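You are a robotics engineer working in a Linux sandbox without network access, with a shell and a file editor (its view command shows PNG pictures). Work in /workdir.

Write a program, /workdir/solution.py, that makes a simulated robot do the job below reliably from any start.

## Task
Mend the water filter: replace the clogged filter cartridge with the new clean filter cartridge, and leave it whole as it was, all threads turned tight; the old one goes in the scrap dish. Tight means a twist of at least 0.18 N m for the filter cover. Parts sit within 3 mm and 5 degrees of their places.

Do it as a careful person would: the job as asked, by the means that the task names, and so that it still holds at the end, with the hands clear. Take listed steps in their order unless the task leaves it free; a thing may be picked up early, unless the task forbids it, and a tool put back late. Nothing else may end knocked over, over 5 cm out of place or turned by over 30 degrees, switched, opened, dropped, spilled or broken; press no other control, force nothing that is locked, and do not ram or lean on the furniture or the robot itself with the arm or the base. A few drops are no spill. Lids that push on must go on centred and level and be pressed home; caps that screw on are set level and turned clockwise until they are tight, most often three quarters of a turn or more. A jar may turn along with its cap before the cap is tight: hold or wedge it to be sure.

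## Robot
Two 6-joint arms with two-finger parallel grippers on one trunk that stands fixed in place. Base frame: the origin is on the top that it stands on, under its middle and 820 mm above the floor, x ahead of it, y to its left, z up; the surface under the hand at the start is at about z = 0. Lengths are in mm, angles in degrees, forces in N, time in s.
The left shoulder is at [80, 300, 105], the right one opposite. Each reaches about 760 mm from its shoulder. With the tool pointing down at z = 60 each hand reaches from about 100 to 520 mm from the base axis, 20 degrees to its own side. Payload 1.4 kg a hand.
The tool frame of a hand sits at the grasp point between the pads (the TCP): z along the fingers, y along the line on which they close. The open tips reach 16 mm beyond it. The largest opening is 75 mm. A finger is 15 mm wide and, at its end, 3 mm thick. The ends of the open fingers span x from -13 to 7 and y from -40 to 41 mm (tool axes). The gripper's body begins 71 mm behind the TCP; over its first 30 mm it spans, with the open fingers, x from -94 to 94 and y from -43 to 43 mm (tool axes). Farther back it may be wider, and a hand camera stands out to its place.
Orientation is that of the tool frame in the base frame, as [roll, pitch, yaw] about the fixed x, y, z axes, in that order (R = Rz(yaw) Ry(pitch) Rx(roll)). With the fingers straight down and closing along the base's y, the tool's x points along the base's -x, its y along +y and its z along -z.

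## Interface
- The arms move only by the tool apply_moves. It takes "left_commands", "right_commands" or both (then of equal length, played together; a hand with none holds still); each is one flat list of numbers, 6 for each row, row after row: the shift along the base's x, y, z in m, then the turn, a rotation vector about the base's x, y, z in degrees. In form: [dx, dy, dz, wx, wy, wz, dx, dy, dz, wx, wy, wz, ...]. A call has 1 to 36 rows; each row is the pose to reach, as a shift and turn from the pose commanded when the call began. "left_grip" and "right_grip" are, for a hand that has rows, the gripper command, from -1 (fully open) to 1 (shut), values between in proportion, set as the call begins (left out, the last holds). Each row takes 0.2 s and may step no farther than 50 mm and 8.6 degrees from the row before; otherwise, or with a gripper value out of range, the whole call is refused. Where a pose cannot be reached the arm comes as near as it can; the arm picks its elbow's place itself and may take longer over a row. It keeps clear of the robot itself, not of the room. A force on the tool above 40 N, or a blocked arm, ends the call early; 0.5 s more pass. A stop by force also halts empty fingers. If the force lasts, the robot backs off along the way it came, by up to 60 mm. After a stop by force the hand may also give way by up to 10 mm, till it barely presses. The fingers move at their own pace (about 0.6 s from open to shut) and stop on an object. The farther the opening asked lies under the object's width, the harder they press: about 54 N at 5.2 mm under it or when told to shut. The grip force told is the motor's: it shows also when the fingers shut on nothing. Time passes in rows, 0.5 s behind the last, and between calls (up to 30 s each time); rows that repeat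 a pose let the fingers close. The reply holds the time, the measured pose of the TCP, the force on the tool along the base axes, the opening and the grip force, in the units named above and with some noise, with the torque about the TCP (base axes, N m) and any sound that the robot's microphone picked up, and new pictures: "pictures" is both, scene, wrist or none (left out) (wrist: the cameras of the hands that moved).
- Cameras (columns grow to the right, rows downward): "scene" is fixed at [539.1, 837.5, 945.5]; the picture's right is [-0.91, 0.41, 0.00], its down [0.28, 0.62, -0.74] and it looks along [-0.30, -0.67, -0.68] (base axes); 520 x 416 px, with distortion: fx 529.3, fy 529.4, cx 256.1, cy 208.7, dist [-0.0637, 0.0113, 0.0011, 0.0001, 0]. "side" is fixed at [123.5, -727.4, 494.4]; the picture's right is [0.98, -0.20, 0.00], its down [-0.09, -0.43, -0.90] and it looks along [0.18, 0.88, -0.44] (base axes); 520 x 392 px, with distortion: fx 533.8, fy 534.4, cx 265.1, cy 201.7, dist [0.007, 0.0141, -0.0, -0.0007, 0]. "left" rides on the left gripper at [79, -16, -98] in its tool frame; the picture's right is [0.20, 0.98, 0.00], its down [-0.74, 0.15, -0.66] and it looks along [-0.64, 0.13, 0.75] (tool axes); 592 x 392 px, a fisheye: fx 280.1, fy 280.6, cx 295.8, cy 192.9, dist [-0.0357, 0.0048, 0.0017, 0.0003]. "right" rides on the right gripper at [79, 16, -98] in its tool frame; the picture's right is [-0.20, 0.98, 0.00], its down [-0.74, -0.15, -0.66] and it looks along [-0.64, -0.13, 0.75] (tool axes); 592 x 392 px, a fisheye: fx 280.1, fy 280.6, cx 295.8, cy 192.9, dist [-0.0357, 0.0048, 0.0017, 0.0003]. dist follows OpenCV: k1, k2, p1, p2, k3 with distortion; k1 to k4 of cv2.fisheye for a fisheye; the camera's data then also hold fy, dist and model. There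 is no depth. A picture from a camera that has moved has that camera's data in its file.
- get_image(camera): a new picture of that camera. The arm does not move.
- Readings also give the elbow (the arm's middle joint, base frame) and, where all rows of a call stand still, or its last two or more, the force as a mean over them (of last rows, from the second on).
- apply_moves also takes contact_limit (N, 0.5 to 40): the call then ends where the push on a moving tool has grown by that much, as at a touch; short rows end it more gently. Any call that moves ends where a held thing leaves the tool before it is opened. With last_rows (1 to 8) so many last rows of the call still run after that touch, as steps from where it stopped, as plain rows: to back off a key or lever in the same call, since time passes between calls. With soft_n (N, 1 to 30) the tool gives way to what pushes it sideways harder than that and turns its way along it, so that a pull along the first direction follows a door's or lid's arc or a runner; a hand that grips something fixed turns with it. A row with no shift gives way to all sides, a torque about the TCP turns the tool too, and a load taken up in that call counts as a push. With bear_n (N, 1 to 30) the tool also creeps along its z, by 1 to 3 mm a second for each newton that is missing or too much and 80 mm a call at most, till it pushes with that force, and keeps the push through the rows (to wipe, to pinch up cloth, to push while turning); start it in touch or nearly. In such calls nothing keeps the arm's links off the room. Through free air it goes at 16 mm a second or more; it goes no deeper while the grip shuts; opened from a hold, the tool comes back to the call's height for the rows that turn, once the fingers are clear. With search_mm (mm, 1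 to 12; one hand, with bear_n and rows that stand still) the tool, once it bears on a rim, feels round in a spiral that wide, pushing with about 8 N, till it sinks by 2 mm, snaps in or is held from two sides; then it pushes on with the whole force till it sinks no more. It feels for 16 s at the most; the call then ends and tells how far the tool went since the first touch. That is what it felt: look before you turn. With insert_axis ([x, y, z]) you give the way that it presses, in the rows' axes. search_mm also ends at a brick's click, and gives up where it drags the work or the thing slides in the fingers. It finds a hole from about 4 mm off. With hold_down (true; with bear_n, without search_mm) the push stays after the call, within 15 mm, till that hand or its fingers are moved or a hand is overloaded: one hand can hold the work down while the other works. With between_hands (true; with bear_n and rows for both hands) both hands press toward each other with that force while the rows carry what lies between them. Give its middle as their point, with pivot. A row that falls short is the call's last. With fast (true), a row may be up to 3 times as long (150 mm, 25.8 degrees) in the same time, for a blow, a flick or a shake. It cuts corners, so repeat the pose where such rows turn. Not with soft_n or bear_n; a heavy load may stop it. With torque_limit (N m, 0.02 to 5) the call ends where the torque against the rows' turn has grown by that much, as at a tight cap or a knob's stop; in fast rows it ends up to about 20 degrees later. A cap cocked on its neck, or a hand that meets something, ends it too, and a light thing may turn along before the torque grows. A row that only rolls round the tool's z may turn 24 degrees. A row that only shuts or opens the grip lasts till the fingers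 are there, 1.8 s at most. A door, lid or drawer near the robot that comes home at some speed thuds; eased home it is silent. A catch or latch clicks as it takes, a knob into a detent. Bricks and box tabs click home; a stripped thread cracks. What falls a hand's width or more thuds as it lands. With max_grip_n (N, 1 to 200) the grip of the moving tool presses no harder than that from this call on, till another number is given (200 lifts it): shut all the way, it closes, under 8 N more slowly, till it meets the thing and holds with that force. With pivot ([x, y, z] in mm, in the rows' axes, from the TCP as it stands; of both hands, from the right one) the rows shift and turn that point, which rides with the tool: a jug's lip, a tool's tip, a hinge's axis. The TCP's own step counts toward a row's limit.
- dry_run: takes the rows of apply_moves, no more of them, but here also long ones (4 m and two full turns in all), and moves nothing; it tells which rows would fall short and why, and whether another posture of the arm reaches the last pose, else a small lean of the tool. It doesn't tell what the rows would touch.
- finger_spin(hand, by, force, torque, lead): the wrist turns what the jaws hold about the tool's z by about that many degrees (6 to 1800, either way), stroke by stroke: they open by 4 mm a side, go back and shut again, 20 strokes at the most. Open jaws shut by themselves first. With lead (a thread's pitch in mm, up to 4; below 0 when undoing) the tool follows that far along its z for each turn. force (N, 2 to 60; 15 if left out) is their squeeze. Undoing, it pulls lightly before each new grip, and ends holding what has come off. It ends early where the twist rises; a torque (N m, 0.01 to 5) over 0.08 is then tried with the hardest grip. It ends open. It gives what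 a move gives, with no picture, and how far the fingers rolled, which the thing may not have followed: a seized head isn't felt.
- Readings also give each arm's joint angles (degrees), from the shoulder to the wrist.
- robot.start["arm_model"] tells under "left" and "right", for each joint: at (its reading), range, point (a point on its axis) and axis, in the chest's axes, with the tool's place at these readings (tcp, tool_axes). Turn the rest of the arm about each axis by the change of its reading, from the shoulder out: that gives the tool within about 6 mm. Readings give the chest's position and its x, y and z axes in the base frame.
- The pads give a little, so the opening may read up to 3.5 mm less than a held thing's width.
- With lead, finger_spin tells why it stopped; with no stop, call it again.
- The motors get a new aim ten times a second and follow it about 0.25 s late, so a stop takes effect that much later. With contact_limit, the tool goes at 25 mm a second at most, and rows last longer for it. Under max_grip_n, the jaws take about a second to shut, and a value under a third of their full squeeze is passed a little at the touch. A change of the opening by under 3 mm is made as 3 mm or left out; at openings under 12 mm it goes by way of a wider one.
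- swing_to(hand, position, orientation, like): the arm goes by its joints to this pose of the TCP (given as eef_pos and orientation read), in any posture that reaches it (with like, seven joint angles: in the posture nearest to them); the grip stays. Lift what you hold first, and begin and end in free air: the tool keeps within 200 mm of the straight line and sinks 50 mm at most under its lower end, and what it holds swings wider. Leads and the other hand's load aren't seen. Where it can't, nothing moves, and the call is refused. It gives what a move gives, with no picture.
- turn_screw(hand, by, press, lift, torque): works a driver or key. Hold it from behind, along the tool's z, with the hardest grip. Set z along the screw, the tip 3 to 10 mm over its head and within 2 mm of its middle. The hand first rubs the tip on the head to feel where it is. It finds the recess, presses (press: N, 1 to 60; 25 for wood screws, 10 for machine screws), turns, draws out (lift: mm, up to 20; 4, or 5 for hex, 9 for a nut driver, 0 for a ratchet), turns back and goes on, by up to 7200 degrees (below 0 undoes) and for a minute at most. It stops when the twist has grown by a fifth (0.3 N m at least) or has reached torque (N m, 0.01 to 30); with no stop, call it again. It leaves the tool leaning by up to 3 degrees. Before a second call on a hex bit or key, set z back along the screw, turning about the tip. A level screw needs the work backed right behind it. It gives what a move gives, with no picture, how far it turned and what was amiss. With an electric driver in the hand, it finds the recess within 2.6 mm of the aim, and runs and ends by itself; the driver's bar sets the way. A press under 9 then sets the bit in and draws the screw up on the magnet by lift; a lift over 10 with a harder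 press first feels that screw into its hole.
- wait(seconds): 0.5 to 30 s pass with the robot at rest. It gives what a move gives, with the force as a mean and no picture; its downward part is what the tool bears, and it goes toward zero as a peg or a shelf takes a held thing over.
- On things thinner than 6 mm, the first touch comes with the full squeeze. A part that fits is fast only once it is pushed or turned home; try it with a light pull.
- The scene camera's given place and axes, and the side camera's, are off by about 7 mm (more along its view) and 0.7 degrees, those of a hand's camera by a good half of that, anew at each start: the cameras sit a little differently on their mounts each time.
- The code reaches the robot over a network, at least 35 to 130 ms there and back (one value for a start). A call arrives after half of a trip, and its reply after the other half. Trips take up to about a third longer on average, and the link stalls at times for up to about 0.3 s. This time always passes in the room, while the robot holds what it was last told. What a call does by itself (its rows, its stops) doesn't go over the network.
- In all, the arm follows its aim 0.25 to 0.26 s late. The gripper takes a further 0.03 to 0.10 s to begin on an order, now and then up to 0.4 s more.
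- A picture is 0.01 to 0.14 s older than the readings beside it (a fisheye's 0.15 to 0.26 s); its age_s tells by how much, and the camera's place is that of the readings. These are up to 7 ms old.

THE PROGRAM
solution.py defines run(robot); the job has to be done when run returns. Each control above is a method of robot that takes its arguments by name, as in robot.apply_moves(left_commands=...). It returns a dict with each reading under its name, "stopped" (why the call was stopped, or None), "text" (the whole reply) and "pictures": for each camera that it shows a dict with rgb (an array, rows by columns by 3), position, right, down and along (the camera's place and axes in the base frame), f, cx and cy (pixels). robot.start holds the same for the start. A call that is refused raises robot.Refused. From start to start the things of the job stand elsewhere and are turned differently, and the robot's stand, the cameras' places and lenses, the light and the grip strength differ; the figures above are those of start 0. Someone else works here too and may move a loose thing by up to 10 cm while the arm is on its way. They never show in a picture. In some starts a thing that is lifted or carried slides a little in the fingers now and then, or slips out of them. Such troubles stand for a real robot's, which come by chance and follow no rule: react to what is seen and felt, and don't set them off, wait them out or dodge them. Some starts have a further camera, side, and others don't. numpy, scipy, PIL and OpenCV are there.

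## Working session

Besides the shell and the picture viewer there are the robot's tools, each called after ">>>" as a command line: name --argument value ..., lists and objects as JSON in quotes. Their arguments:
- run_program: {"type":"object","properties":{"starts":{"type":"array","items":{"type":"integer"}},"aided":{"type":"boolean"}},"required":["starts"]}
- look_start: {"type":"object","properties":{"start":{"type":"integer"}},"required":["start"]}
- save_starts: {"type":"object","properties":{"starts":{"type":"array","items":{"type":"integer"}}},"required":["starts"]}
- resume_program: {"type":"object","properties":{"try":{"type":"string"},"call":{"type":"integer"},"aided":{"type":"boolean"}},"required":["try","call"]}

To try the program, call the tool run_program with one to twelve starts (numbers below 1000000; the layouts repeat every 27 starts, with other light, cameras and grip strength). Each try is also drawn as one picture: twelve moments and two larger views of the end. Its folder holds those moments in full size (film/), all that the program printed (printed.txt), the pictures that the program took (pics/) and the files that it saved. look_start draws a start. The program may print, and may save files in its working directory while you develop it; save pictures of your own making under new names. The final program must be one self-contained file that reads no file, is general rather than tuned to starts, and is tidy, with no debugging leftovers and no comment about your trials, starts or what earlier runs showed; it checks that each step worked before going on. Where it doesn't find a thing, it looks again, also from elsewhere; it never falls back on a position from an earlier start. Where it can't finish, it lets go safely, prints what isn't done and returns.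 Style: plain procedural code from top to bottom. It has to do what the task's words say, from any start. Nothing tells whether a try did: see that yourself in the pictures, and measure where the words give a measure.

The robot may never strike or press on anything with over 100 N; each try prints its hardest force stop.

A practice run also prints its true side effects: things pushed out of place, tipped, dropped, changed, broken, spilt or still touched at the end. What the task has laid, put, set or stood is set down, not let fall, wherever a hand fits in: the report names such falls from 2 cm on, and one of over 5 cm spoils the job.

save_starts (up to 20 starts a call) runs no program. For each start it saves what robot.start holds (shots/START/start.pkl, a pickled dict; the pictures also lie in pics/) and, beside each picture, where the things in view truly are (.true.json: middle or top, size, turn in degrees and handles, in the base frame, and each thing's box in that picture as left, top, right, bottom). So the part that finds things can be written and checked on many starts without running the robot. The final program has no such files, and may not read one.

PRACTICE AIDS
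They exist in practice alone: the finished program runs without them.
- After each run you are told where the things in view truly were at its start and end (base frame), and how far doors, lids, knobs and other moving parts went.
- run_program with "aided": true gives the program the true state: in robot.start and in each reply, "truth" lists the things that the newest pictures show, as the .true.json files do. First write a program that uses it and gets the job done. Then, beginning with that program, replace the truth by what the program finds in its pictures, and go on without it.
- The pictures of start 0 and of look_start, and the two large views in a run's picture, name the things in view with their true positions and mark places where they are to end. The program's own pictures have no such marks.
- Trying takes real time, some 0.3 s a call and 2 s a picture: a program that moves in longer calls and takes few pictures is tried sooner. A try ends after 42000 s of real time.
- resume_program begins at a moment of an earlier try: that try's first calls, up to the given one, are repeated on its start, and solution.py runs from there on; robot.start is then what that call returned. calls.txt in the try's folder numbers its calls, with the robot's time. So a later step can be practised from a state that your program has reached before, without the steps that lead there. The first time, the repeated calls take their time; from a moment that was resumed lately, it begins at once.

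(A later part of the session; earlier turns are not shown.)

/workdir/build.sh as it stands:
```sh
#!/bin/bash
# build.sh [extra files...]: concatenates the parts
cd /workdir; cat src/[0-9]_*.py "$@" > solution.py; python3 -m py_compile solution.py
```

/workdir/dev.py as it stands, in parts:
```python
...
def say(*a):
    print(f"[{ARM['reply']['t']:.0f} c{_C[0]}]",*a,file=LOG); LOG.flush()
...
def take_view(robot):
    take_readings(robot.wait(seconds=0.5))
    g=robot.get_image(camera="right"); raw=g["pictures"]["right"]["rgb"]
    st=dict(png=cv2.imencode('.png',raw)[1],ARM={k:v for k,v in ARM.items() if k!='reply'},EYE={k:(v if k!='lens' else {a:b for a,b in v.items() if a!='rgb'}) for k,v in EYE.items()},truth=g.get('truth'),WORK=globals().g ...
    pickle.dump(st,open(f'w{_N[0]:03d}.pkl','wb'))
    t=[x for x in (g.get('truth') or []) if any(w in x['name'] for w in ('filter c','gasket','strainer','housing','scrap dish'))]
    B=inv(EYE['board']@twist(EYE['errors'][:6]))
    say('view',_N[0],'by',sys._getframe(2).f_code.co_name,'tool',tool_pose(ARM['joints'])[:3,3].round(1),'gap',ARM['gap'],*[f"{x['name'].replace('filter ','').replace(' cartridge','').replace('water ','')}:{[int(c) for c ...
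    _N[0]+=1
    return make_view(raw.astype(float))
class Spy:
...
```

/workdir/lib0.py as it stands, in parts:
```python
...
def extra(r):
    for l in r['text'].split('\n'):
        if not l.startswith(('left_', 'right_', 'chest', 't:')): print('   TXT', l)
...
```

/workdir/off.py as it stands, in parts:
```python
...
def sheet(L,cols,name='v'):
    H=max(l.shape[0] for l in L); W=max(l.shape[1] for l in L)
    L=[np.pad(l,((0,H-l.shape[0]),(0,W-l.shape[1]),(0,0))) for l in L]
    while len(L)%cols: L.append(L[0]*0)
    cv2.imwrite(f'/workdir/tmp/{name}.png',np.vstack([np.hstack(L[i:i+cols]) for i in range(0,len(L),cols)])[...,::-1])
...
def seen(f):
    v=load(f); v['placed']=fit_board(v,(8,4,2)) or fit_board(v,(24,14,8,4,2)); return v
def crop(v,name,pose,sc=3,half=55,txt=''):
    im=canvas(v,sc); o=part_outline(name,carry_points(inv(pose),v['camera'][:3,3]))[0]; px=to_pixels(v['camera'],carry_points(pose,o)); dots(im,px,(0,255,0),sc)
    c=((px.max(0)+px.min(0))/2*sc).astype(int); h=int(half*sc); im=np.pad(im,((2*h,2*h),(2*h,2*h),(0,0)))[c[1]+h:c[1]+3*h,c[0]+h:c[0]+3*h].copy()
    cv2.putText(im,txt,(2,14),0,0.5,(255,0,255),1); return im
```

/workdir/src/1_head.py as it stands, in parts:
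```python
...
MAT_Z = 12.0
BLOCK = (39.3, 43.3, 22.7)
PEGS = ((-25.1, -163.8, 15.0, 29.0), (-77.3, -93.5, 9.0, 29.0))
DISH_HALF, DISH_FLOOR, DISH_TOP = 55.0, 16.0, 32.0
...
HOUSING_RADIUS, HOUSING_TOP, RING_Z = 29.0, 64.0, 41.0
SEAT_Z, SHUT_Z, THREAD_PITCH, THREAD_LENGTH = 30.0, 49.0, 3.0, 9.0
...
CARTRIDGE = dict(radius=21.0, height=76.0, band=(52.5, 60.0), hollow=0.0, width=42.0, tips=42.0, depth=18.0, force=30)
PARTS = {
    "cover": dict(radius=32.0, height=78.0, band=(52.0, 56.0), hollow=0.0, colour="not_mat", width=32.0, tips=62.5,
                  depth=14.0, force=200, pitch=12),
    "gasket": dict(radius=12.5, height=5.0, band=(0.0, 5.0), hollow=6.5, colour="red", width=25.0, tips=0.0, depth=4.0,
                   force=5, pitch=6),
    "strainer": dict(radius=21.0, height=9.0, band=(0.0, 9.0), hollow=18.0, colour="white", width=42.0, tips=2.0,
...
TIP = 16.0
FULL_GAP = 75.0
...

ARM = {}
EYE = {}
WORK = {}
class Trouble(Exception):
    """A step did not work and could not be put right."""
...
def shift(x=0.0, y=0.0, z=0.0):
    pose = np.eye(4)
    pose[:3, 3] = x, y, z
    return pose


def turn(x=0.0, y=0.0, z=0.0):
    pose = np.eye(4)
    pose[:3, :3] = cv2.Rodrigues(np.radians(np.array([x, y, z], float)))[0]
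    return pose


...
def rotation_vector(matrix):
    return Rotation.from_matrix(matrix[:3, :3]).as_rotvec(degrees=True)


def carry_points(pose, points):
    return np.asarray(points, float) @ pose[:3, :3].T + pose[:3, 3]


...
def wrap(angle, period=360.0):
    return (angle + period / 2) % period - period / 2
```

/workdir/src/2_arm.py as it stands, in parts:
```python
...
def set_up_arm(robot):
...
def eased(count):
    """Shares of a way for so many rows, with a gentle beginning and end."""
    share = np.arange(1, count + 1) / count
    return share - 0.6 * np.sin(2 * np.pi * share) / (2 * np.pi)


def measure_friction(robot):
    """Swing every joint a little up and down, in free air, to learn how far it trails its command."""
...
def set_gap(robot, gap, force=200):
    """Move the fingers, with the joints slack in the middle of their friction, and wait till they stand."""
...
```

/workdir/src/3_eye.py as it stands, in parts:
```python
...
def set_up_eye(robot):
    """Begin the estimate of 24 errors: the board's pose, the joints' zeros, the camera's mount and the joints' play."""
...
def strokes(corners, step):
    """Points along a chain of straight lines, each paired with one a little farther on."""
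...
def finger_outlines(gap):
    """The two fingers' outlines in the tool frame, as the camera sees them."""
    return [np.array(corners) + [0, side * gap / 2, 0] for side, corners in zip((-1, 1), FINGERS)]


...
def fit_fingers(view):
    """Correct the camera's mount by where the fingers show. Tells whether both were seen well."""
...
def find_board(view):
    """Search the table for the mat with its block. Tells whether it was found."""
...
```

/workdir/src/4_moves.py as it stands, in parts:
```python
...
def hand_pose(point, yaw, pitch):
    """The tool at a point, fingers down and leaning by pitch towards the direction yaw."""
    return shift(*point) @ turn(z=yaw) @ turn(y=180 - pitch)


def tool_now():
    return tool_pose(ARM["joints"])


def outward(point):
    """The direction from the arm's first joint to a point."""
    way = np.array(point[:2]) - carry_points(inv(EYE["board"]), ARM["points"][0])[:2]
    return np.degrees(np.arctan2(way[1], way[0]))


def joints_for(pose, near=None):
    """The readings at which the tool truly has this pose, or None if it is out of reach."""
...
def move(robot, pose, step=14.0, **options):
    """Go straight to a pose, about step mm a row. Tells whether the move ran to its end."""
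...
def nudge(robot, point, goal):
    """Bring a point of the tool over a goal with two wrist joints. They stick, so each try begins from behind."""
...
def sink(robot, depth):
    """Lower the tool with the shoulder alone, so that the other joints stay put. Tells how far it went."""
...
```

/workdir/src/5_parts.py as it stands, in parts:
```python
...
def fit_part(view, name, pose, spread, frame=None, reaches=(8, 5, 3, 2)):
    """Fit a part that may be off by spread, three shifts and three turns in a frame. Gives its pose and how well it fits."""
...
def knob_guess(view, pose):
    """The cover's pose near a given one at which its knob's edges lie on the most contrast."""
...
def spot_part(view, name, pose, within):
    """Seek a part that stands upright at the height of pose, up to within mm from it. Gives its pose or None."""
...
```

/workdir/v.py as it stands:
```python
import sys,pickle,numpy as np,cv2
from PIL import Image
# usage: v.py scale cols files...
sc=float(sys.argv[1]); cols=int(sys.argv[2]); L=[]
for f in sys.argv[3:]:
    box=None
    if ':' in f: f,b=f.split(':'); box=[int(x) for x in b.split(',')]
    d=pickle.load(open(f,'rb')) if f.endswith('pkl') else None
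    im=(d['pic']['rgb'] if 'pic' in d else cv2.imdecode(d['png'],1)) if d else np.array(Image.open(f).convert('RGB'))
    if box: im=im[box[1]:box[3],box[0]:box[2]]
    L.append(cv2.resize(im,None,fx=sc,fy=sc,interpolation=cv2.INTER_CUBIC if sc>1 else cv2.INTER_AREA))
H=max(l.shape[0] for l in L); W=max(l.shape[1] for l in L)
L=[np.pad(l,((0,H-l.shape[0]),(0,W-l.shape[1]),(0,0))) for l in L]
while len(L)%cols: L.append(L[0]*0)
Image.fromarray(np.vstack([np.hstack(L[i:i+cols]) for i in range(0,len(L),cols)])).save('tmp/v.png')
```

View /workdir/tmp/v.png

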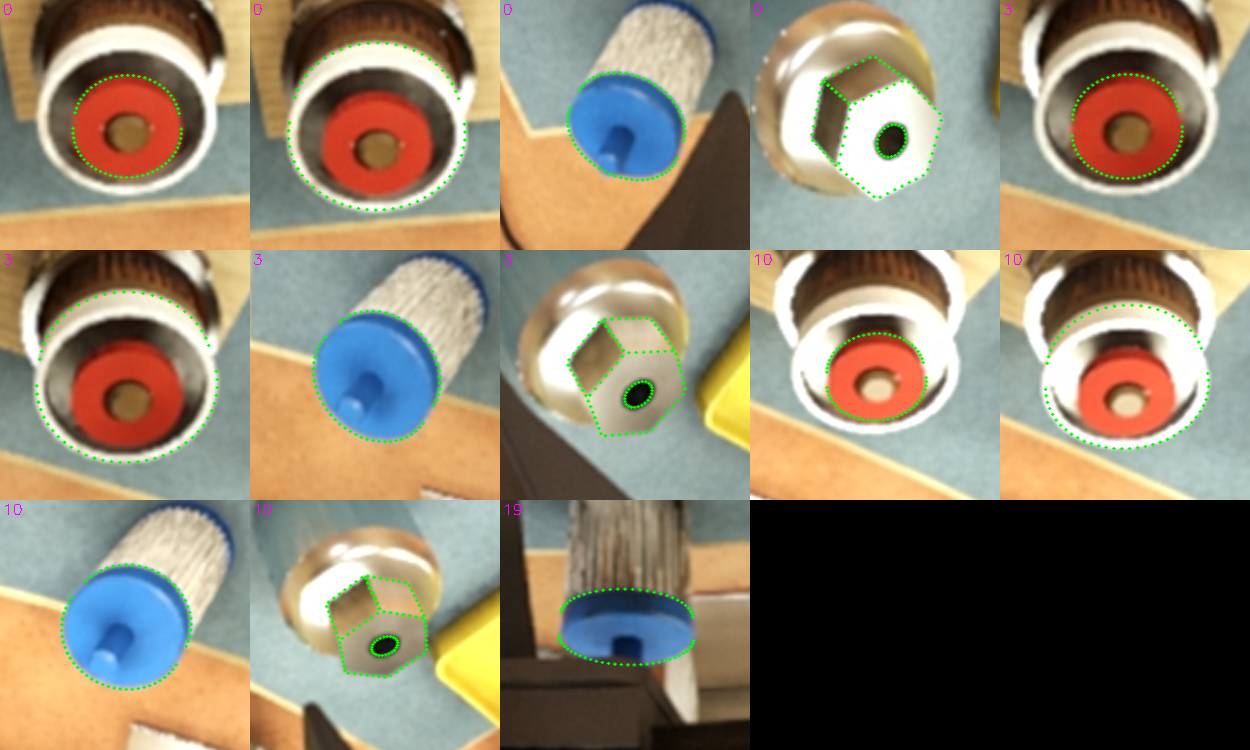

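```bash
cd /workdir && cat > src/6_hands.py <<'EOF'
# ---------------------------------------------------------------- handling the parts

def yaw_of(hand):
    return np.degrees(np.arctan2(-hand[0, 1], hand[1, 1]))


def standing():
    """All that stands on the board, as rows of x, y, radius and top."""
    things = [(0, 0, HOUSING_RADIUS, HOUSING_TOP), (0, 0, 55, BLOCK[2]), (*WORK["dish"], 70, DISH_TOP), *PEGS]
    for name, pose in WORK["at"].items():
        if name != WORK["held"]:
            things.append((*pose[:2, 3], PARTS[name]["radius"], pose[2, 3] + PARTS[name]["height"]))
    return np.array(things, float)


def room_for(hand, gap):
    """How far the fingers and the gripper's body stay from everything but what is right under the tool."""
    body = strokes([(94, y, -71) for y in (-43, 43)] + [(-94, y, -71) for y in (43, -43)] + [(94, -43, -71)], 10)[0]
    points = carry_points(hand, np.vstack([body] + [strokes(outline, 5)[0] for outline in finger_outlines(gap)]))
    things = standing()
    things = things[norm(things[:, :2] - hand[:2, 3], axis=1) > 30]
    apart = norm(points[:, None, :2] - things[:, :2], axis=2) - things[:, 2]
    return np.maximum(apart, points[:, None, 2] - things[:, 3]).min()


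def best_hand(hands, gap, rise):
    """The first of these poses that the arm reaches, also higher by rise, with room around it. Else the roomiest."""
    best = (-np.inf, None)
    for hand in hands:
        if joints_for(hand) is not None and joints_for(shift(z=rise) @ hand) is not None:
            room = room_for(hand, gap)
            if room > 10:
                return hand
            if room > best[0]:
                best = room, hand
    return best[1]


def opening(name):
    return min(PARTS[name]["width"] + 16, FULL_GAP)


def grasp_pose(name, pose, yaw, pitch):
    part, lean = PARTS[name], np.radians(pitch)
    height = part["tips"] + part["depth"] / 2 * np.cos(lean) + 7 * np.sin(lean)
    return hand_pose(pose[:3, 3] + [0, 0, height], yaw, pitch) @ shift(z=part["depth"] / 2 - TIP)


def flat_near(yaw):
    """The hand's direction next to yaw at which the fingers meet two flats of the knob."""
    return yaw + wrap(rotation_vector(WORK["at"]["cover"])[2] - yaw, 60)


def plan_grasp(name):
    pose = WORK["at"][name]
    yaws = outward(pose[:3, 3]) + np.array(YAW_CHOICES)
    yaws = [flat_near(yaw) for yaw in yaws] if name == "cover" else yaws
    hands = (grasp_pose(name, pose, yaw, pitch) for pitch in range(PARTS[name]["pitch"], 55, 6) for yaw in yaws)
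    grasp = best_hand(hands, opening(name), 25)
    if grasp is None:
        raise Trouble(f"the {name} is out of reach")
    return grasp


def plan_release(place):
    """The hand's pose that stands the held part upright at a place, or None."""
    hand = shift(*place) @ inv(WORK["in hand"])
    turns = outward(place) + np.array(YAW_CHOICES) - yaw_of(hand)
    return best_hand((shift(*place) @ turn(z=by) @ inv(WORK["in hand"]) for by in turns), opening(WORK["held"]), 20)


def travel(robot, pose):
    """Go to a pose by way of a height that clears everything on the board."""
    floor = max(standing()[:, 3].max(), MAT_Z + PARTS["cover"]["height"]) + 12
    here = tool_now()
    hang = max(TIP + 2, (here - here @ WORK["in hand"])[2, 3] if WORK["held"] else 0)
    if norm((here - pose)[:2, 3]) > 15 or abs(wrap(yaw_of(here) - yaw_of(pose))) > 20:
        for end in (here, pose):
            if end[2, 3] < floor + hang - 3:
                move(robot, shift(z=floor + hang - end[2, 3]) @ end)
    move(robot, pose)


def find_part(robot, name):
    """Look for a part where it was last, then all over the mat and from other places."""
    view = look(robot)
    pose = spot_part(view, name, WORK["at"][name], 12)
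    for station in (None, *STATIONS):
        if pose is not None:
            break
        if station is not None:
            travel(robot, hand_pose((*station, 170), outward(station), 12))
            view = look(robot)
        pose = spot_part(view, name, shift(0, 70, MAT_Z), 290)
    if pose is None:
        raise Trouble(f"the {name} is not to be found")
    WORK["at"][name] = pose


def check_hold(view, spread):
    """See where the held part sits between the fingers."""
    name, hand = WORK["held"], tool_now()
    pose, share = fit_part(view, name, hand @ WORK["in hand"], spread, shift(*hand[:3, 3]) @ turn(z=yaw_of(hand)))
    if share > 0.5:
        WORK["in hand"] = inv(hand) @ pose
    return share


def pick_up(robot, name):
    part = PARTS[name]
    hover = shift(z=max(part["height"] - part["tips"] + 8, 22))
    for _ in range(5):
        grasp = plan_grasp(name)
        travel(robot, hover @ grasp)
        set_gap(robot, opening(name))
        expected = WORK["at"][name]
        find_part(robot, name)
        if norm((WORK["at"][name] - expected)[:3, 3]) > 6:
            continue
        grasp = plan_grasp(name)
        move(robot, shift(z=0 if part["tips"] else -3) @ grasp, step=6, free=part["tips"] > 0)
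        set_gap(robot, 0, part["force"])
        if -6 < ARM["gap"] - part["width"] < 3:
            hand = tool_now()
            WORK.update({"held": name, "in hand": shift(y=-(inv(hand) @ WORK["at"][name])[1, 3]) @ inv(hand) @ WORK["at"][name]})
            check_hold(look(robot), [1.5, 0.7, 0, 0, 0, 3 * (name == "cover")])
            return
        set_gap(robot, opening(name))
        move(robot, hover @ grasp)
    raise Trouble(f"the {name} could not be gripped")


def let_go(robot, place):
    name = WORK["held"]
    part = PARTS[name]
    WORK["at"][name] = shift(*place) @ turn(z=rotation_vector(tool_now() @ WORK["in hand"])[2])
    WORK["held"] = None
    set_gap(robot, opening(name))
    move(robot, shift(z=max(part["height"] - part["tips"] + 8, 22)) @ tool_now(), step=8)


def stand_down(robot, place):
    hand = plan_release(place)
    travel(robot, shift(z=25) @ hand)
    check_hold(look(robot), [1, 0.3, 2, 0, 2, 0])
    move(robot, shift(z=-4) @ plan_release(place), step=5, free=False)
    let_go(robot, place)


def set_into(robot, xy, rest, entry):
    """Line the held part up just above the height entry, and let it down till it rests. Tells whether it got there."""
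    above = plan_release((*xy, entry + 5))
    travel(robot, above)
    for _ in range(4):
        check_hold(look(robot), [1, 0.3, 1.5, 0, 1, 0])
        miss = (tool_now() @ WORK["in hand"])[:3, 3] - (*xy, entry + 5)
        say("miss", miss)
        if norm(miss[:2]) < 0.45:
            break
        if norm(miss[:2]) > 4 or abs(miss[2]) > 2.5:
            move(robot, plan_release((*xy, entry + 5)), step=5)
        nudge(robot, WORK["in hand"][:3, 3], xy)
    way = (tool_now() @ WORK["in hand"])[2, 3] - rest
    sunk = sink(robot, min(way + 3, 16))
    say("sunk", sunk, "of", way, ARM["reply"]["right_contact_force"])
    look(robot)
    if way > 13:
        if sunk < 9:
            return False
        hand = tool_now()
        move(robot, shift(z=rest - 4 - (hand @ WORK["in hand"])[2, 3]) @ hand, step=4, free=False)
    say("rests", (tool_now() @ WORK["in hand"])[:3, 3], rest, ARM["reply"]["right_contact_force"])
    return (tool_now() @ WORK["in hand"])[2, 3] < rest + 3


EOF
cat > src/7_job.py <<'EOF'
# ---------------------------------------------------------------- the steps of the job

def park_left_arm(robot):
    robot.apply_moves(left_commands=np.outer(eased(12), [-0.09, 0.1, 0.09, 0, -22, 0]).ravel().tolist())


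def survey(robot):
    """Find the board, and learn the errors of the arm and the camera from several views of it."""
    move(robot, shift(z=40) @ tool_now())
    for point, yaw in (((220, -210, 190), 20), ((200, -60, 200), 40), ((250, -300, 200), 60)):
        move(robot, hand_pose(point, yaw, 12))
        measure_friction(robot)
        view = take_view(robot)
        if find_board(view):
            break
    else:
        raise Trouble("the filter's board is not to be found")
    calibrated = 0
    for point, yaw in (((-50, -60, 175), 10), ((-50, -30, 175), 80), ((-30, -10, 170), 45)):
        move(robot, hand_pose(point, yaw, 12))
        view = look(robot)
        calibrated += fit_fingers(view)
    say('calibrated', calibrated, EYE['errors'][6:18])


def turn_cover(robot, by, **options):
    """Take the knob and turn it by up to so many degrees, following the thread. Gives the angle it went."""
    cover = WORK["at"]["cover"]
    grasp = grasp_pose("cover", cover, flat_near(outward((0, 0)) - by / 2), PARTS["cover"]["pitch"])
    set_gap(robot, 56)
    move(robot, grasp, step=22)
    view = look(robot)
    fitted, share = fit_part(view, "cover", cover, [1.5, 1.5, 3, 0, 0, 4])
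    set_gap(robot, 0)
    first = yaw_of(tool_now())
    z = np.clip(cover[2, 3] + THREAD_PITCH * by / 360, SHUT_Z, SHUT_Z + THREAD_LENGTH)
    move(robot, shift(z=z - cover[2, 3]) @ turn(z=by) @ grasp, free=False, **options)
    turned = wrap(yaw_of(tool_now()) - first)
    say('stroke', fitted[:3, 3], share, 'gap', ARM['gap'], 'turned', turned, ARM['reply']['right_torque'], ARM['reply']['right_contact_force'], tool_now()[:3,3])
    z = np.clip(cover[2, 3] + THREAD_PITCH * turned / 360, SHUT_Z, SHUT_Z + THREAD_LENGTH)
    WORK["at"]["cover"] = shift(z=z) @ turn(z=yaw_of(tool_now()))
    return turned


def free_spot(name):
    return {"cover": (20, 100, MAT_Z), "gasket": (-25, -100, MAT_Z), "strainer": (-60, 85, MAT_Z)}[name]


def run(robot):
    set_up_arm(robot)
    set_up_eye(robot)
    WORK.clear()
    stack = SEAT_Z + CARTRIDGE["band"][1]
    WORK.update({"held": None, "in hand": np.eye(4), "dish": np.array([-43, 272.0]), "at": {
        "cover": shift(z=SHUT_Z), "old cartridge": shift(z=SEAT_Z), "strainer": shift(z=stack),
        "gasket": shift(z=stack + 9), "new cartridge": shift(50, -108, MAT_Z)}})
    park_left_arm(robot)
    survey(robot)
    move(robot, shift(z=25) @ grasp_pose("cover", WORK["at"]["cover"], flat_near(outward((0, 0)) - 60), 12))
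    for _ in range(11):
        turn_cover(robot, 120)
    set_gap(robot, 56)
    for name in ("cover", "gasket", "strainer"):
        pick_up(robot, name)
        stand_down(robot, free_spot(name))
    pick_up(robot, "old cartridge")
    stand_down(robot, (*WORK["dish"] - [5, 15], DISH_FLOOR))
    travel(robot, hand_pose((0, 0, 125), outward((0, 0)), 0))
    look(robot)
    move(robot, hand_pose((70, 45, 125), outward((0, 0)), 0))
    look(robot)
EOF
python3 - <<'EOF'
s=open('/workdir/src/1_head.py').read()
s=s.replace("ARM = {}\n","# Turns of the hand away from its easiest direction, in the order of choice, and places to look over the board from.\nYAW_CHOICES = (0, 20, -20, 40, -40, 60, -60, 80, -80)\nSTATIONS = ((-10, -100), (-10, 110), (-70, 200), (60, 20), (-90, -40))\n\nARM = {}\n")
open('/workdir/src/1_head.py','w').write(s)
EOF
cat >> dev.py <<'EOF'
def _brief(x):
    if isinstance(x,np.ndarray) and x.shape==(4,4): return f"{x[:3,3].round(1)}r{rotation_vector(x).round(0)}"
    if isinstance(x,tuple): return '('+' '.join(_brief(y) for y in x)+')'
    if isinstance(x,(float,np.floating)): return f'{x:.2f}'
    if isinstance(x,(dict,Spy)): return ''
    return str(x)
def _wrap(n,extra=None):
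    f=globals().get(n)
    if f is None: return
    def g(*a,**k):
        r=f(*a,**k); say(n,*[_brief(x) for x in a if isinstance(x,str)],'->',_brief(r),*(extra(r) if extra else ())); return r
    globals()[n]=g
_wrap('spot_part'); _wrap('spot_dish')
_wrap('check_hold',lambda r:(WORK['held'],'in hand',WORK['in hand'][:3,3].round(1),'world',_brief(tool_now()@WORK['in hand'])))
_wrap('pick_up'); _wrap('let_go')
_look=look
def look(robot):
    v=_look(robot)
    if not v['placed'] or v['share'][0]<50: say('BOARD',v['placed'],v['share'])
    return v
_run=run
def run(robot): _run(Spy(robot))
EOF
sed -i "s/sys._getframe(2).f_code.co_name/sys._getframe(3).f_code.co_name/" dev.py; ./build.sh dev.py
```

```text
(no output)
```

>>> run_program --starts '[0]' --aided true

```text
start 0: the program crashed; ended at 400 s after 232 calls; force stops 0; side effects: none; picture: runs/014_start0/film.png
truly, at the start (base frame, mm): clean filter cartridge middle [344.0, -200.0, 50.0], turned -95.0 degrees; filter cover middle [303.0, -89.0, 88.0], turned -95.0 degrees; filter scrap top [284.0, 186.0, 16.0], turned -95.0 degrees; hair dryer switch middle [391.0, 376.0, 48.0], turned to -0.0 degrees (shut 0.0, open 50.0); hair dryer middle [371.0, 344.0, 36.0], turned -95.0 degrees; roller heater switch middle [482.0, 244.0, 28.0], turned to -0.0 degrees (shut 0.0, open 50.0); curling wand cord middle [517.0, -347.0, 49.0]; roller heater lid middle [558.0, 313.0, 102.0], turned to -0.0 degrees (shut 0.0, open 95.0); hot roller middle [404.0, 432.0, 30.0], turned 85.0 degrees; toothbrush charger middle [531.0, -302.0, 17.0], turned -95.0 degrees; rechargeable cell middle [351.0, -418.0, 8.0], turned -75.0 degrees; nail lamp button middle [537.0, -177.0, 109.0], slid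 to -0.0 (shut 0.0, open 3.0); scrap dish middle [284.0, 186.0, 22.0], turned -95.0 degrees; roller heater middle [559.0, 313.0, 35.0], turned -95.0 degrees; sprung minus contact middle [474.0, -438.0, 24.0], slid to -0.0 (shut 0.0, open 4.0); battery charger middle [487.0, -439.0, 14.0], turned -95.0 degrees
truly, at the end (base frame, mm): clean filter cartridge middle [344.0, -200.0, 50.0], turned -95.0 degrees; mesh strainer middle [258.0, 9.0, 17.0], turned -132.0 degrees; filter gasket middle [268.0, -185.0, 15.0], turned -137.0 degrees; filter cover middle [332.0, 7.0, 51.0], turned -44.0 degrees; clogged filter cartridge middle [303.0, -90.0, 68.0], turned -95.0 degrees; filter scrap top [284.0, 186.0, 16.0], turned -95.0 degrees; water filter housing middle [304.0, -89.0, 38.0], turned -95.0 degrees; water filter work board middle [305.0, -16.0, 15.0], turned -95.0 degrees; hair dryer middle [371.0, 344.0, 36.0], turned -95.0 degrees; hair dryer switch middle [391.0, 376.0, 48.0], turned to -0.0 degrees (shut 0.0, open 50.0); hot roller middle [404.0, 432.0, 30.0], turned 85.0 degrees; nail lamp button middle [537.0, -177.0, 109.0], slid to -0.0 (shut 0.0, open 3.0); wax heat dial middle [442.0, 97.0, 40.0], turned to 0.0 degrees (shut 0.0, open 140.0); nail lamp middle [522.0, -120.0, 53.0], turned -95.0 degrees; cleaner start button middle [485.0, 515.0, 25.0], slid to -0.0 (shut 0.0, open 3.0); scrap dish middle [284.0, 186.0, 22.0], turned -95.0 degrees
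truly, parts that move: hair dryer switch turns from 0 (shut) to 50 (open) degrees: -0 at the start, -0 to -0 on the way, -0 at the end; roller heater switch turns from 0 (shut) to 50 (open) degrees: -0 at the start, -0 to -0 on the way, -0 at the end; roller heater lid turns from 0 (shut) to 95 (open) degrees: -0 at the start, -0 to -0 on the way, -0 at the end; nail lamp button slides from 0 (shut) to 3 (open) mm: -0 at the start, -0 to -0 on the way, -0 at the end; sprung minus contact slides from 0 (shut) to 4 (open) mm: -0 at the start, -0 to -0 on the way, -0 at the end; curling wand switch turns from 0 (shut) to 50 (open) degrees: -0 at the start, -0 to -0 on the way, -0 at the end; cleaner start button slides from 0 (shut) to 3 (open) mm: -0 at the start, -0 to -0 on the way, -0 at the end; ultrasonic cleaner lid turns from 0 (shut) to 100 (open) degrees: -0 at the start, -0 to -0 on the way, -0 at the end
Traceback (most recent call last):
  File "solution.py", line 921, in run
    def run(robot): _run(Spy(robot))
                    ~~~~^^^^^^^^^^^^
  File "solution.py", line 867, in run
    pick_up(robot, "old cartridge")
    ~~~~~~~^^^^^^^^^^^^^^^^^^^^^^^^
  File "solution.py", line 910, in g
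    r=f(*a,**k); say(n,*[_brief(x) for x in a if isinstance(x,str)],'->',_brief(r),*(extra(r) if extra else ())); return r
  File "solution.py", line 756, in pick_up
    raise Trouble(f"the {name} could not be gripped")
<run_path>.Trouble: the old cartridge could not be gripped
```

```bash
cd /workdir; d=$(ls -d runs/* | tail -1); grep -v "by turn_cover" $d/log.txt | cut -c1-230
```

```text
[0 c1] TXT apply_moves left joints allow a turn about the tool's z of: [100.0, -150.0]
[16 c9] view 0 by run tool [ 225.2 -205.   189.4] gap 75.0 clean:[344, -200, 50]t0 cover:[303, -89, 88]t0 housing:[303, -89, 38]t0 scrap dish:[284, 186, 22]t0
[19 c12] view 1 by survey tool [-49.4 -59.8 175.6] gap 75.0 clean:[344, -200, 50]t0 cover:[303, -89, 88]t0 housing:[303, -89, 38]t0 scrap dish:[284, 186, 22]t0
[24 c15] view 2 by survey tool [-51.2 -29.5 175. ] gap 75.0 clean:[344, -200, 50]t0 cover:[303, -89, 88]t0 housing:[303, -89, 38]t0 scrap dish:[284, 186, 22]t0
[28 c18] view 3 by survey tool [-27.1  -9.8 170. ] gap 75.0 clean:[344, -200, 50]t0 cover:[303, -89, 88]t0 housing:[303, -89, 38]t0 scrap dish:[284, 186, 22]t0
[28 c18] calibrated 3 [-0.39 -0.54  0.28 -0.2  -0.7  -0.65 -0.85 -2.64  1.69  0.3   0.42 -0.33]
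[43 c26] stroke [-0.92  0.32 50.11] 0.8333333333333334 gap 31.5 turned 119.73288953532239 [-0.02, -0.16, -0.06] [-2.4, -2.6, -1.6] [ -0.02  -1.24 128.83]
[58 c33] stroke [-0.9  0.5 51. ] 0.7129629629629629 gap 35.2 turned 119.01046761108921 [-0.12, 0.03, -0.07] [-2.1, -1.9, -0.3] [ -0.75  -2.05 130.74]
[74 c40] stroke [-3.26  1.08 54.04] 0.35185185185185186 gap 35.6 turned 119.89216037921148 [-0.1, 0.04, -0.06] [-3.2, -3.1, -1.0] [ -1.87  -1.5  132.05]
[90 c47] stroke [-2.81  1.45 54.45] 0.3333333333333333 gap 36.1 turned 120.21572582287376 [-0.04, 0.04, -0.04] [-3.0, -2.7, -2.1] [ -1.82  -0.8  132.17]
[106 c54] stroke [-2.43  0.52 55.16] 0.25925925925925924 gap 36.1 turned 119.57431276307585 [-0.08, 0.03, -0.04] [-2.3, -1.4, -0.1] [ -1.92  -1.74 135.31]
[122 c61] stroke [ 0.07 -0.36 54.43] 0.21296296296296297 gap 36.1 turned 119.6605722816933 [-0.05, -0.13, -0.08] [-1.9, -2.0, -0.7] [  0.02  -2.15 133.91]
[138 c68] stroke [-2.52  1.61 57.09] 0.3178294573643411 gap 36.1 turned 120.24382631957997 [-0.2, 0.08, -0.08] [-1.8, -0.9, 0.1] [ -0.85  -2.7  136.57]
[154 c75] stroke [-0.6   0.65 57.06] 0.25925925925925924 gap 36.1 turned 119.6654276676228 [-0.16, 0.09, -0.06] [-1.1, -0.2, 1.9] [ -1.63  -1.6  136.6 ]
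[170 c82] stroke [-1.12  0.99 58.01] 0.35185185185185186 gap 35.0 turned 120.27332755917354 [-0.1, 0.04, -0.06] [-2.4, -2.2, -1.8] [ -1.44  -0.56 137.82]
[186 c89] stroke [-1.48  0.98 59.42] 0.37037037037037035 gap 31.7 turned 119.63652094237011 [-0.02, -0.12, -0.02] [-2.8, -2.2, -0.9] [ -1.46  -0.1  136.61]
[196 c96] TXT apply_moves stopped in row 22 (right hand): the held thing left the tool; the commanded pose is now the measured one
[196 c96] STOPPED stopped in row 22 (right hand): the held thing left the tool; the commanded pose is now the measured one
[202 c96] stroke [-0.71  0.96 59.11] 0.6666666666666666 gap 0.0 turned 107.22615704773318 [-0.01, 0.06, 0.05] [1.3, -1.2, -0.6] [  0.96 -15.16 143.24]
[212 c103] view 15 by find_part tool [ -2.5  -0.6 157.6] gap 48.1 clean:[344, -200, 50]t0 cover:[303, -89, 97]t0 housing:[303, -89, 38]t0 scrap dish:[284, 186, 22]t0
[212 c103] spot_part cover -> [-0.2 -0.3 58. ]r[  0.  -0. -27.]
[217 c108] view 16 by pick_up tool [ -2.7  -1.1 136.8] gap 31.7 clean:[344, -200, 50]t0 cover:[303, -88, 97]t0 housing:[303, -89, 38]t0 scrap dish:[284, 186, 22]t0
[217 c108] check_hold -> 0.59 cover in hand [11.8 -0.  78. ] world [ 0.4  0.8 57.9]r[ -0.  -0. -27.]
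[217 c108] pick_up cover -> None
[224 c113] view 17 by stand_down tool [ 20.2  95.9 113.7] gap 31.7 clean:[344, -200, 50]t0 mesh strainer:[304, -88, 95]t0 gasket:[304, -88, 102]t0 cover:[333, 8, 73]t1 clogged:[303, -88, 68]t0 housing:[303, -89, 38]t0 scrap dish:[
[224 c113] check_hold -> 0.63 cover in hand [12.   0.2 77. ] world [21.5 99.  34.2]r[-0. -0. -6.]
[229 c116] let_go -> None
[235 c121] view 18 by find_part tool [  1.7  -1.  132.6] gap 40.7 clean:[344, -200, 50]t0 mesh strainer:[304, -88, 95]t0 gasket:[304, -88, 102]t0 cover:[332, 6, 51]t0 clogged:[303, -88, 68]t0 housing:[303, -89, 38]t0 scrap dish:[2
[235 c121] spot_part gasket -> [ 0.5  0.4 99. ]r[ 0. -0. -0.]
[241 c127] view 19 by pick_up tool [ -3.1  -0.5 117.1] gap 24.2 clean:[344, -200, 50]t0 mesh strainer:[303, -87, 95]t0 gasket:[304, -88, 102]t0 cover:[332, 6, 51]t0 clogged:[303, -88, 68]t0 housing:[303, -89, 38]t0 scrap dish:[284
[241 c127] check_hold -> 0.00 gasket in hand [-1.3  0.  18.3] world [ 0.3  0.2 98.6]r[-0.  0. -0.]
[241 c127] pick_up gasket -> None
[248 c132] view 20 by stand_down tool [-30.5 -98.5  57.1] gap 24.2 clean:[344, -200, 50]t0 mesh strainer:[303, -87, 95]t0 gasket:[267, -185, 43]t1 cover:[332, 6, 51]t0 clogged:[303, -88, 68]t0 housing:[303, -89, 38]t0 scrap dish:[
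[248 c132] check_hold -> 0.78 gasket in hand [-1.7 -0.  18.4] world [-27.1 -99.7  39.8]r[  0.  -0. -52.]
[253 c135] let_go -> None
[262 c141] view 21 by find_part tool [  1.3  -1.1 132. ] gap 58.2 clean:[344, -200, 50]t0 mesh strainer:[303, -87, 95]t0 gasket:[268, -185, 15]t0 cover:[332, 6, 51]t0 clogged:[303, -88, 68]t0 housing:[303, -89, 38]t0 scrap dish:[2
[262 c141] spot_part strainer -> [-0.   1.2 90. ]r[ 0. -0. -0.]
[268 c147] view 22 by pick_up tool [ -1.4   1.1 108.3] gap 41.2 clean:[344, -200, 50]t0 mesh strainer:[303, -87, 95]t0 gasket:[268, -185, 15]t0 cover:[332, 6, 51]t0 clogged:[303, -88, 68]t0 housing:[303, -89, 38]t0 scrap dish:[284
[268 c147] check_hold -> 0.38 strainer in hand [ 1.1  0.  18.3] world [-0.3  1.  90. ]r[-0.  0. -0.]
[268 c147] pick_up strainer -> None
[275 c152] view 23 by stand_down tool [-61.2  86.5  57.4] gap 41.2 clean:[344, -200, 50]t0 mesh strainer:[251, 2, 43]t1 gasket:[268, -185, 15]t0 cover:[332, 6, 51]t0 clogged:[303, -88, 68]t0 housing:[303, -89, 38]t0 scrap dish:[28
[275 c152] check_hold -> 0.91 strainer in hand [ 1.9  0.1 16.9] world [-60.6  86.3  39.3]r[  1.  -1. -44.]
[280 c155] let_go -> None
[289 c161] view 24 by find_part tool [ -1.7  -2.4 132.9] gap 58.2 clean:[344, -200, 50]t0 mesh strainer:[258, 9, 17]t0 gasket:[268, -185, 15]t0 cover:[332, 7, 51]t0 clogged:[303, -88, 68]t0 housing:[303, -89, 38]t0 scrap dish:[284
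[289 c161] spot_part old cartridge -> None
[289 c161] spot_part old cartridge -> None
[292 c164] view 25 by find_part tool [  -8.9 -102.4  169.5] gap 58.2 clean:[344, -200, 50]t0 mesh strainer:[258, 9, 17]t0 gasket:[268, -185, 15]t0 cover:[332, 7, 51]t0 clogged:[303, -88, 68]t0 housing:[303, -89, 38]t0 scrap dish:[
[292 c164] spot_part old cartridge -> None
[298 c167] view 26 by find_part tool [-15.  110.  173.1] gap 58.2 clean:[344, -200, 50]t0 mesh strainer:[258, 9, 17]t0 cover:[332, 7, 51]t0 clogged:[303, -88, 68]t0 housing:[303, -89, 38]t0 scrap dish:[284, 186, 22]t0
[298 c167] spot_part old cartridge -> [10.2 -2.2 12. ]r[-0.  0. -0.]
[304 c172] view 27 by find_part tool [  7.6  -3.9 111.5] gap 58.2 clean:[344, -200, 50]t0 mesh strainer:[258, 9, 17]t0 gasket:[268, -185, 15]t0 cover:[332, 7, 51]t0 clogged:[303, -88, 68]t0 housing:[303, -89, 38]t0 scrap dish:[284
[304 c172] spot_part old cartridge -> None
[304 c172] spot_part old cartridge -> None
[309 c176] view 28 by find_part tool [  -8.3 -102.5  172.6] gap 58.2 clean:[344, -200, 50]t0 mesh strainer:[258, 9, 17]t0 gasket:[268, -185, 15]t0 cover:[332, 7, 51]t0 clogged:[303, -88, 68]t0 housing:[303, -89, 38]t0 scrap dish:[
[309 c176] spot_part old cartridge -> None
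[314 c179] view 29 by find_part tool [-15.4 111.  172.3] gap 58.2 clean:[344, -200, 50]t0 mesh strainer:[258, 9, 17]t0 cover:[332, 7, 51]t0 clogged:[303, -88, 68]t0 housing:[303, -89, 38]t0 scrap dish:[284, 186, 22]t0
[314 c179] spot_part old cartridge -> [10.3 -2.3 12. ]r[-0. -0. -0.]
[329 c188] view 30 by find_part tool [  5.9  -4.8 113.2] gap 57.5 clean:[344, -200, 50]t0 mesh strainer:[258, 9, 17]t0 gasket:[268, -185, 15]t0 cover:[332, 7, 51]t0 clogged:[303, -88, 68]t0 housing:[304, -89, 38]t0 scrap dish:[284
[329 c188] spot_part old cartridge -> None
[329 c188] spot_part old cartridge -> None
[334 c192] view 31 by find_part tool [  -9.6 -103.   171.2] gap 57.5 clean:[344, -200, 50]t0 mesh strainer:[258, 9, 17]t0 gasket:[268, -185, 15]t0 cover:[332, 7, 51]t0 clogged:[303, -88, 68]t0 housing:[304, -89, 38]t0 scrap dish:[
[334 c192] spot_part old cartridge -> None
[339 c195] view 32 by find_part tool [-17.  111.3 172.2] gap 57.5 clean:[344, -200, 50]t0 mesh strainer:[258, 9, 17]t0 gasket:[268, -185, 15]t0 cover:[332, 7, 51]t0 clogged:[303, -88, 68]t0 housing:[304, -89, 38]t0 scrap dish:[284
[339 c195] spot_part old cartridge -> [10.2 -2.9 12. ]r[-0.  0. -0.]
[354 c204] view 33 by find_part tool [  7.3  -6.7 112.1] gap 58.0 clean:[344, -200, 50]t0 mesh strainer:[258, 9, 17]t0 gasket:[268, -185, 15]t0 cover:[332, 7, 51]t0 clogged:[303, -89, 68]t0 housing:[304, -89, 38]t0 scrap dish:[284
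[354 c204] spot_part old cartridge -> None
[354 c204] spot_part old cartridge -> None
[359 c208] view 34 by find_part tool [  -9.4 -102.6  171. ] gap 58.0 clean:[344, -200, 50]t0 mesh strainer:[258, 9, 17]t0 gasket:[268, -185, 15]t0 cover:[332, 7, 51]t0 clogged:[303, -89, 68]t0 housing:[304, -89, 38]t0 scrap dish:[
[359 c208] spot_part old cartridge -> None
[364 c211] view 35 by find_part tool [-15.7 108.9 172.7] gap 58.0 clean:[344, -200, 50]t0 mesh strainer:[258, 9, 17]t0 gasket:[268, -185, 15]t0 cover:[332, 7, 51]t0 clogged:[303, -89, 68]t0 housing:[304, -89, 38]t0 scrap dish:[284
[364 c211] spot_part old cartridge -> [10.2 -3.1 12. ]r[-0.  0. -0.]
[379 c220] view 36 by find_part tool [  8.6  -7.  112.1] gap 58.2 clean:[344, -200, 50]t0 mesh strainer:[258, 9, 17]t0 gasket:[268, -185, 15]t0 cover:[332, 7, 51]t0 clogged:[303, -89, 68]t0 housing:[304, -89, 38]t0 scrap dish:[284
[379 c220] spot_part old cartridge -> None
[379 c220] spot_part old cartridge -> None
[384 c224] view 37 by find_part tool [  -8.9 -103.9  171. ] gap 58.2 clean:[344, -200, 50]t0 mesh strainer:[258, 9, 17]t0 gasket:[268, -185, 15]t0 cover:[332, 7, 51]t0 clogged:[303, -89, 68]t0 housing:[304, -89, 38]t0 scrap dish:[
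[384 c224] spot_part old cartridge -> None
[389 c227] view 38 by find_part tool [-13.2 110.9 172.9] gap 58.2 clean:[344, -200, 50]t0 mesh strainer:[258, 9, 17]t0 cover:[332, 7, 51]t0 clogged:[303, -89, 68]t0 housing:[304, -89, 38]t0 scrap dish:[284, 186, 22]t0
[389 c227] spot_part old cartridge -> [ 9.8 -3.9 12. ]r[-0.  0. -0.]
```

```bash
cd /workdir && cat > t3.py <<'EOF'
from off import *
d=sys.argv[1]; ims=[]
for k in range(4,16):
    v=seen(f'{d}/w{k:03d}.pkl'); p=WORK['at']['cover']; g=knob_guess(v,p); f,s=fit_part(v,'cover',g,[2,2,2,0,0,5],reaches=(4,3,2))
    t=[x for x in v['truth'] if x['name']=='filter cover'][0]
    print(k,tool_now()[:3,3],round(yaw_of(tool_now())),'exp',p[:3,3],round(wrap(rotation_vector(p)[2],60)),'fit',f[:3,3],round(wrap(rotation_vector(f)[2],60)),round(s,2),t['centre'],t['yaw'],t['tilt'])
    ims.append(crop(v,'cover',f,1.7,100,str(k)))
sheet(ims,4)
EOF
python3 t3.py runs/014_start0; sed -n 22,32p runs/014_start0/calls.txt | cut -c1-200;  sed -n 92,99p runs/014_start0/calls.txt | cut -c1-200
```

```text
4 [  0.08  -1.13 127.88] 0 exp [ 0.  0. 49.] 0 fit [-0.93  0.32 50.12] 0 0.83 [303.0, -89.0, 88.0] -95.0 0
5 [ -2.63   0.19 126.73] -1 exp [ 0.  0. 50.] 0 fit [-0.82  0.39 50.89] -17 0.82 [303.0, -89.0, 89.0] 8.0 0
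6 [ -1.11   0.51 127.25] -2 exp [ 0.    0.   50.99] -1 fit [-0.81  0.48 51.89] -23 0.81 [304.0, -89.0, 90.0] 123.0 0
7 [ -0.01  -0.58 129.55] -3 exp [ 0.    0.   51.99] -2 fit [-1.24  0.55 53.12] 29 0.74 [304.0, -89.0, 91.0] -125.0 0
8 [ -1.45  -0.14 128.4 ] -3 exp [ 0.    0.   52.99] -3 fit [-1.23  0.57 54.  ] 24 0.69 [304.0, -89.0, 92.0] -10.0 0
9 [ -2.76  -0.44 132.8 ] -4 exp [ 0.    0.   53.99] -3 fit [-1.45  0.72 55.33] 24 0.72 [304.0, -89.0, 93.0] 109.0 0
10 [ -2.54   0.02 130.17] -5 exp [ 0.    0.   54.98] -4 fit [-1.2   0.73 56.06] 19 0.72 [303.0, -89.0, 94.0] -136.0 0
11 [ -1.51   0.32 132.41] -6 exp [ 0.    0.   55.99] -5 fit [-0.99  0.68 57.02] 19 0.7 [304.0, -89.0, 95.0] -15.0 0
12 [ -1.49   0.62 133.32] -7 exp [ 0.    0.   56.98] -6 fit [-1.09  0.76 57.91] 11 0.78 [304.0, -89.0, 96.0] 96.0 0
13 [ -1.78   0.68 135.91] -7 exp [ 0.    0.   57.99] -6 fit [-0.98  0.72 58.81] 9 0.75 [304.0, -89.0, 96.0] -146.0 0
14 [ -1.83   0.48 137.45] -8 exp [ 0.  0. 58.] -7 fit [-0.71  0.93 59.11] -26 0.79 [304.0, -88.0, 97.0] -60.0 0
15 [ -0.77  -1.51 157.56] 39 exp [ 0.  0. 58.] -20 fit [-1.16 -0.96 59.52] -27 0.81 [303.0, -89.0, 97.0] -63.0 0
22 34.5 s wait
23 34.5 s get_image
24 35.8 s apply_moves
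25 36.9 s wait
26 42.7 s apply_moves
27 43.8 s apply_moves
28 49.2 s apply_moves
29 50.3 s wait
30 50.3 s get_image
31 51.6 s apply_moves
32 52.7 s wait
92 193.8 s wait
93 193.9 s get_image
94 195.2 s apply_moves
95 196.2 s wait
96 201.5 s apply_moves
97 203.1 s apply_moves
98 204.6 s apply_moves
99 207.8 s apply_moves
```

View /workdir/tmp/v.png

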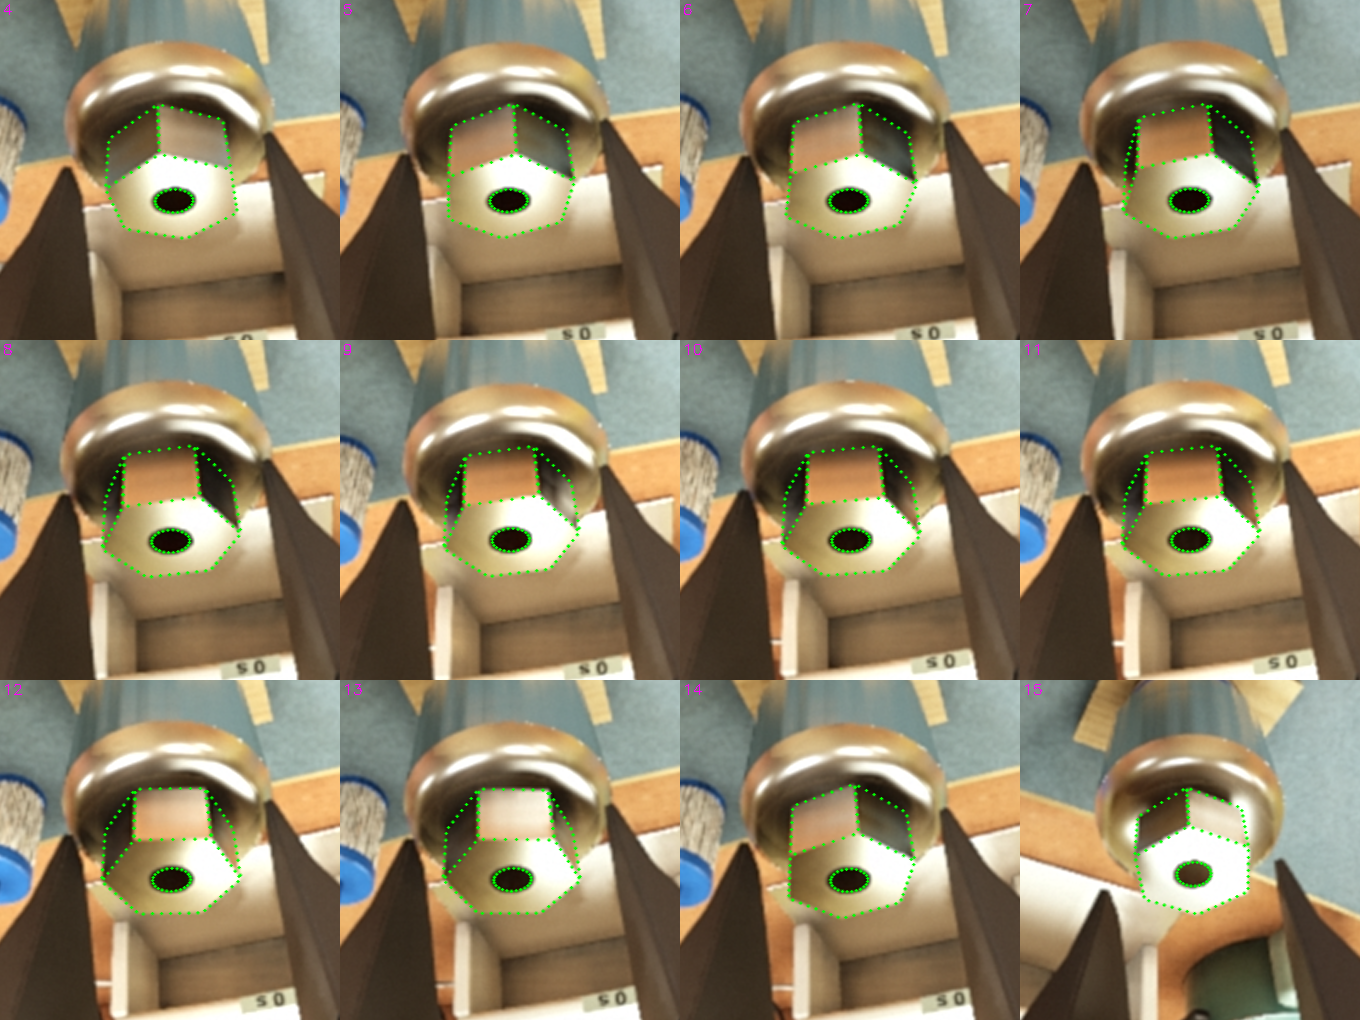

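```bash
cd /workdir && python3 v.py 2.2 3 runs/014_start0/w0{19,20,22,23,24,27}.pkl:190,20,400,240
```

```text
(no output)
```

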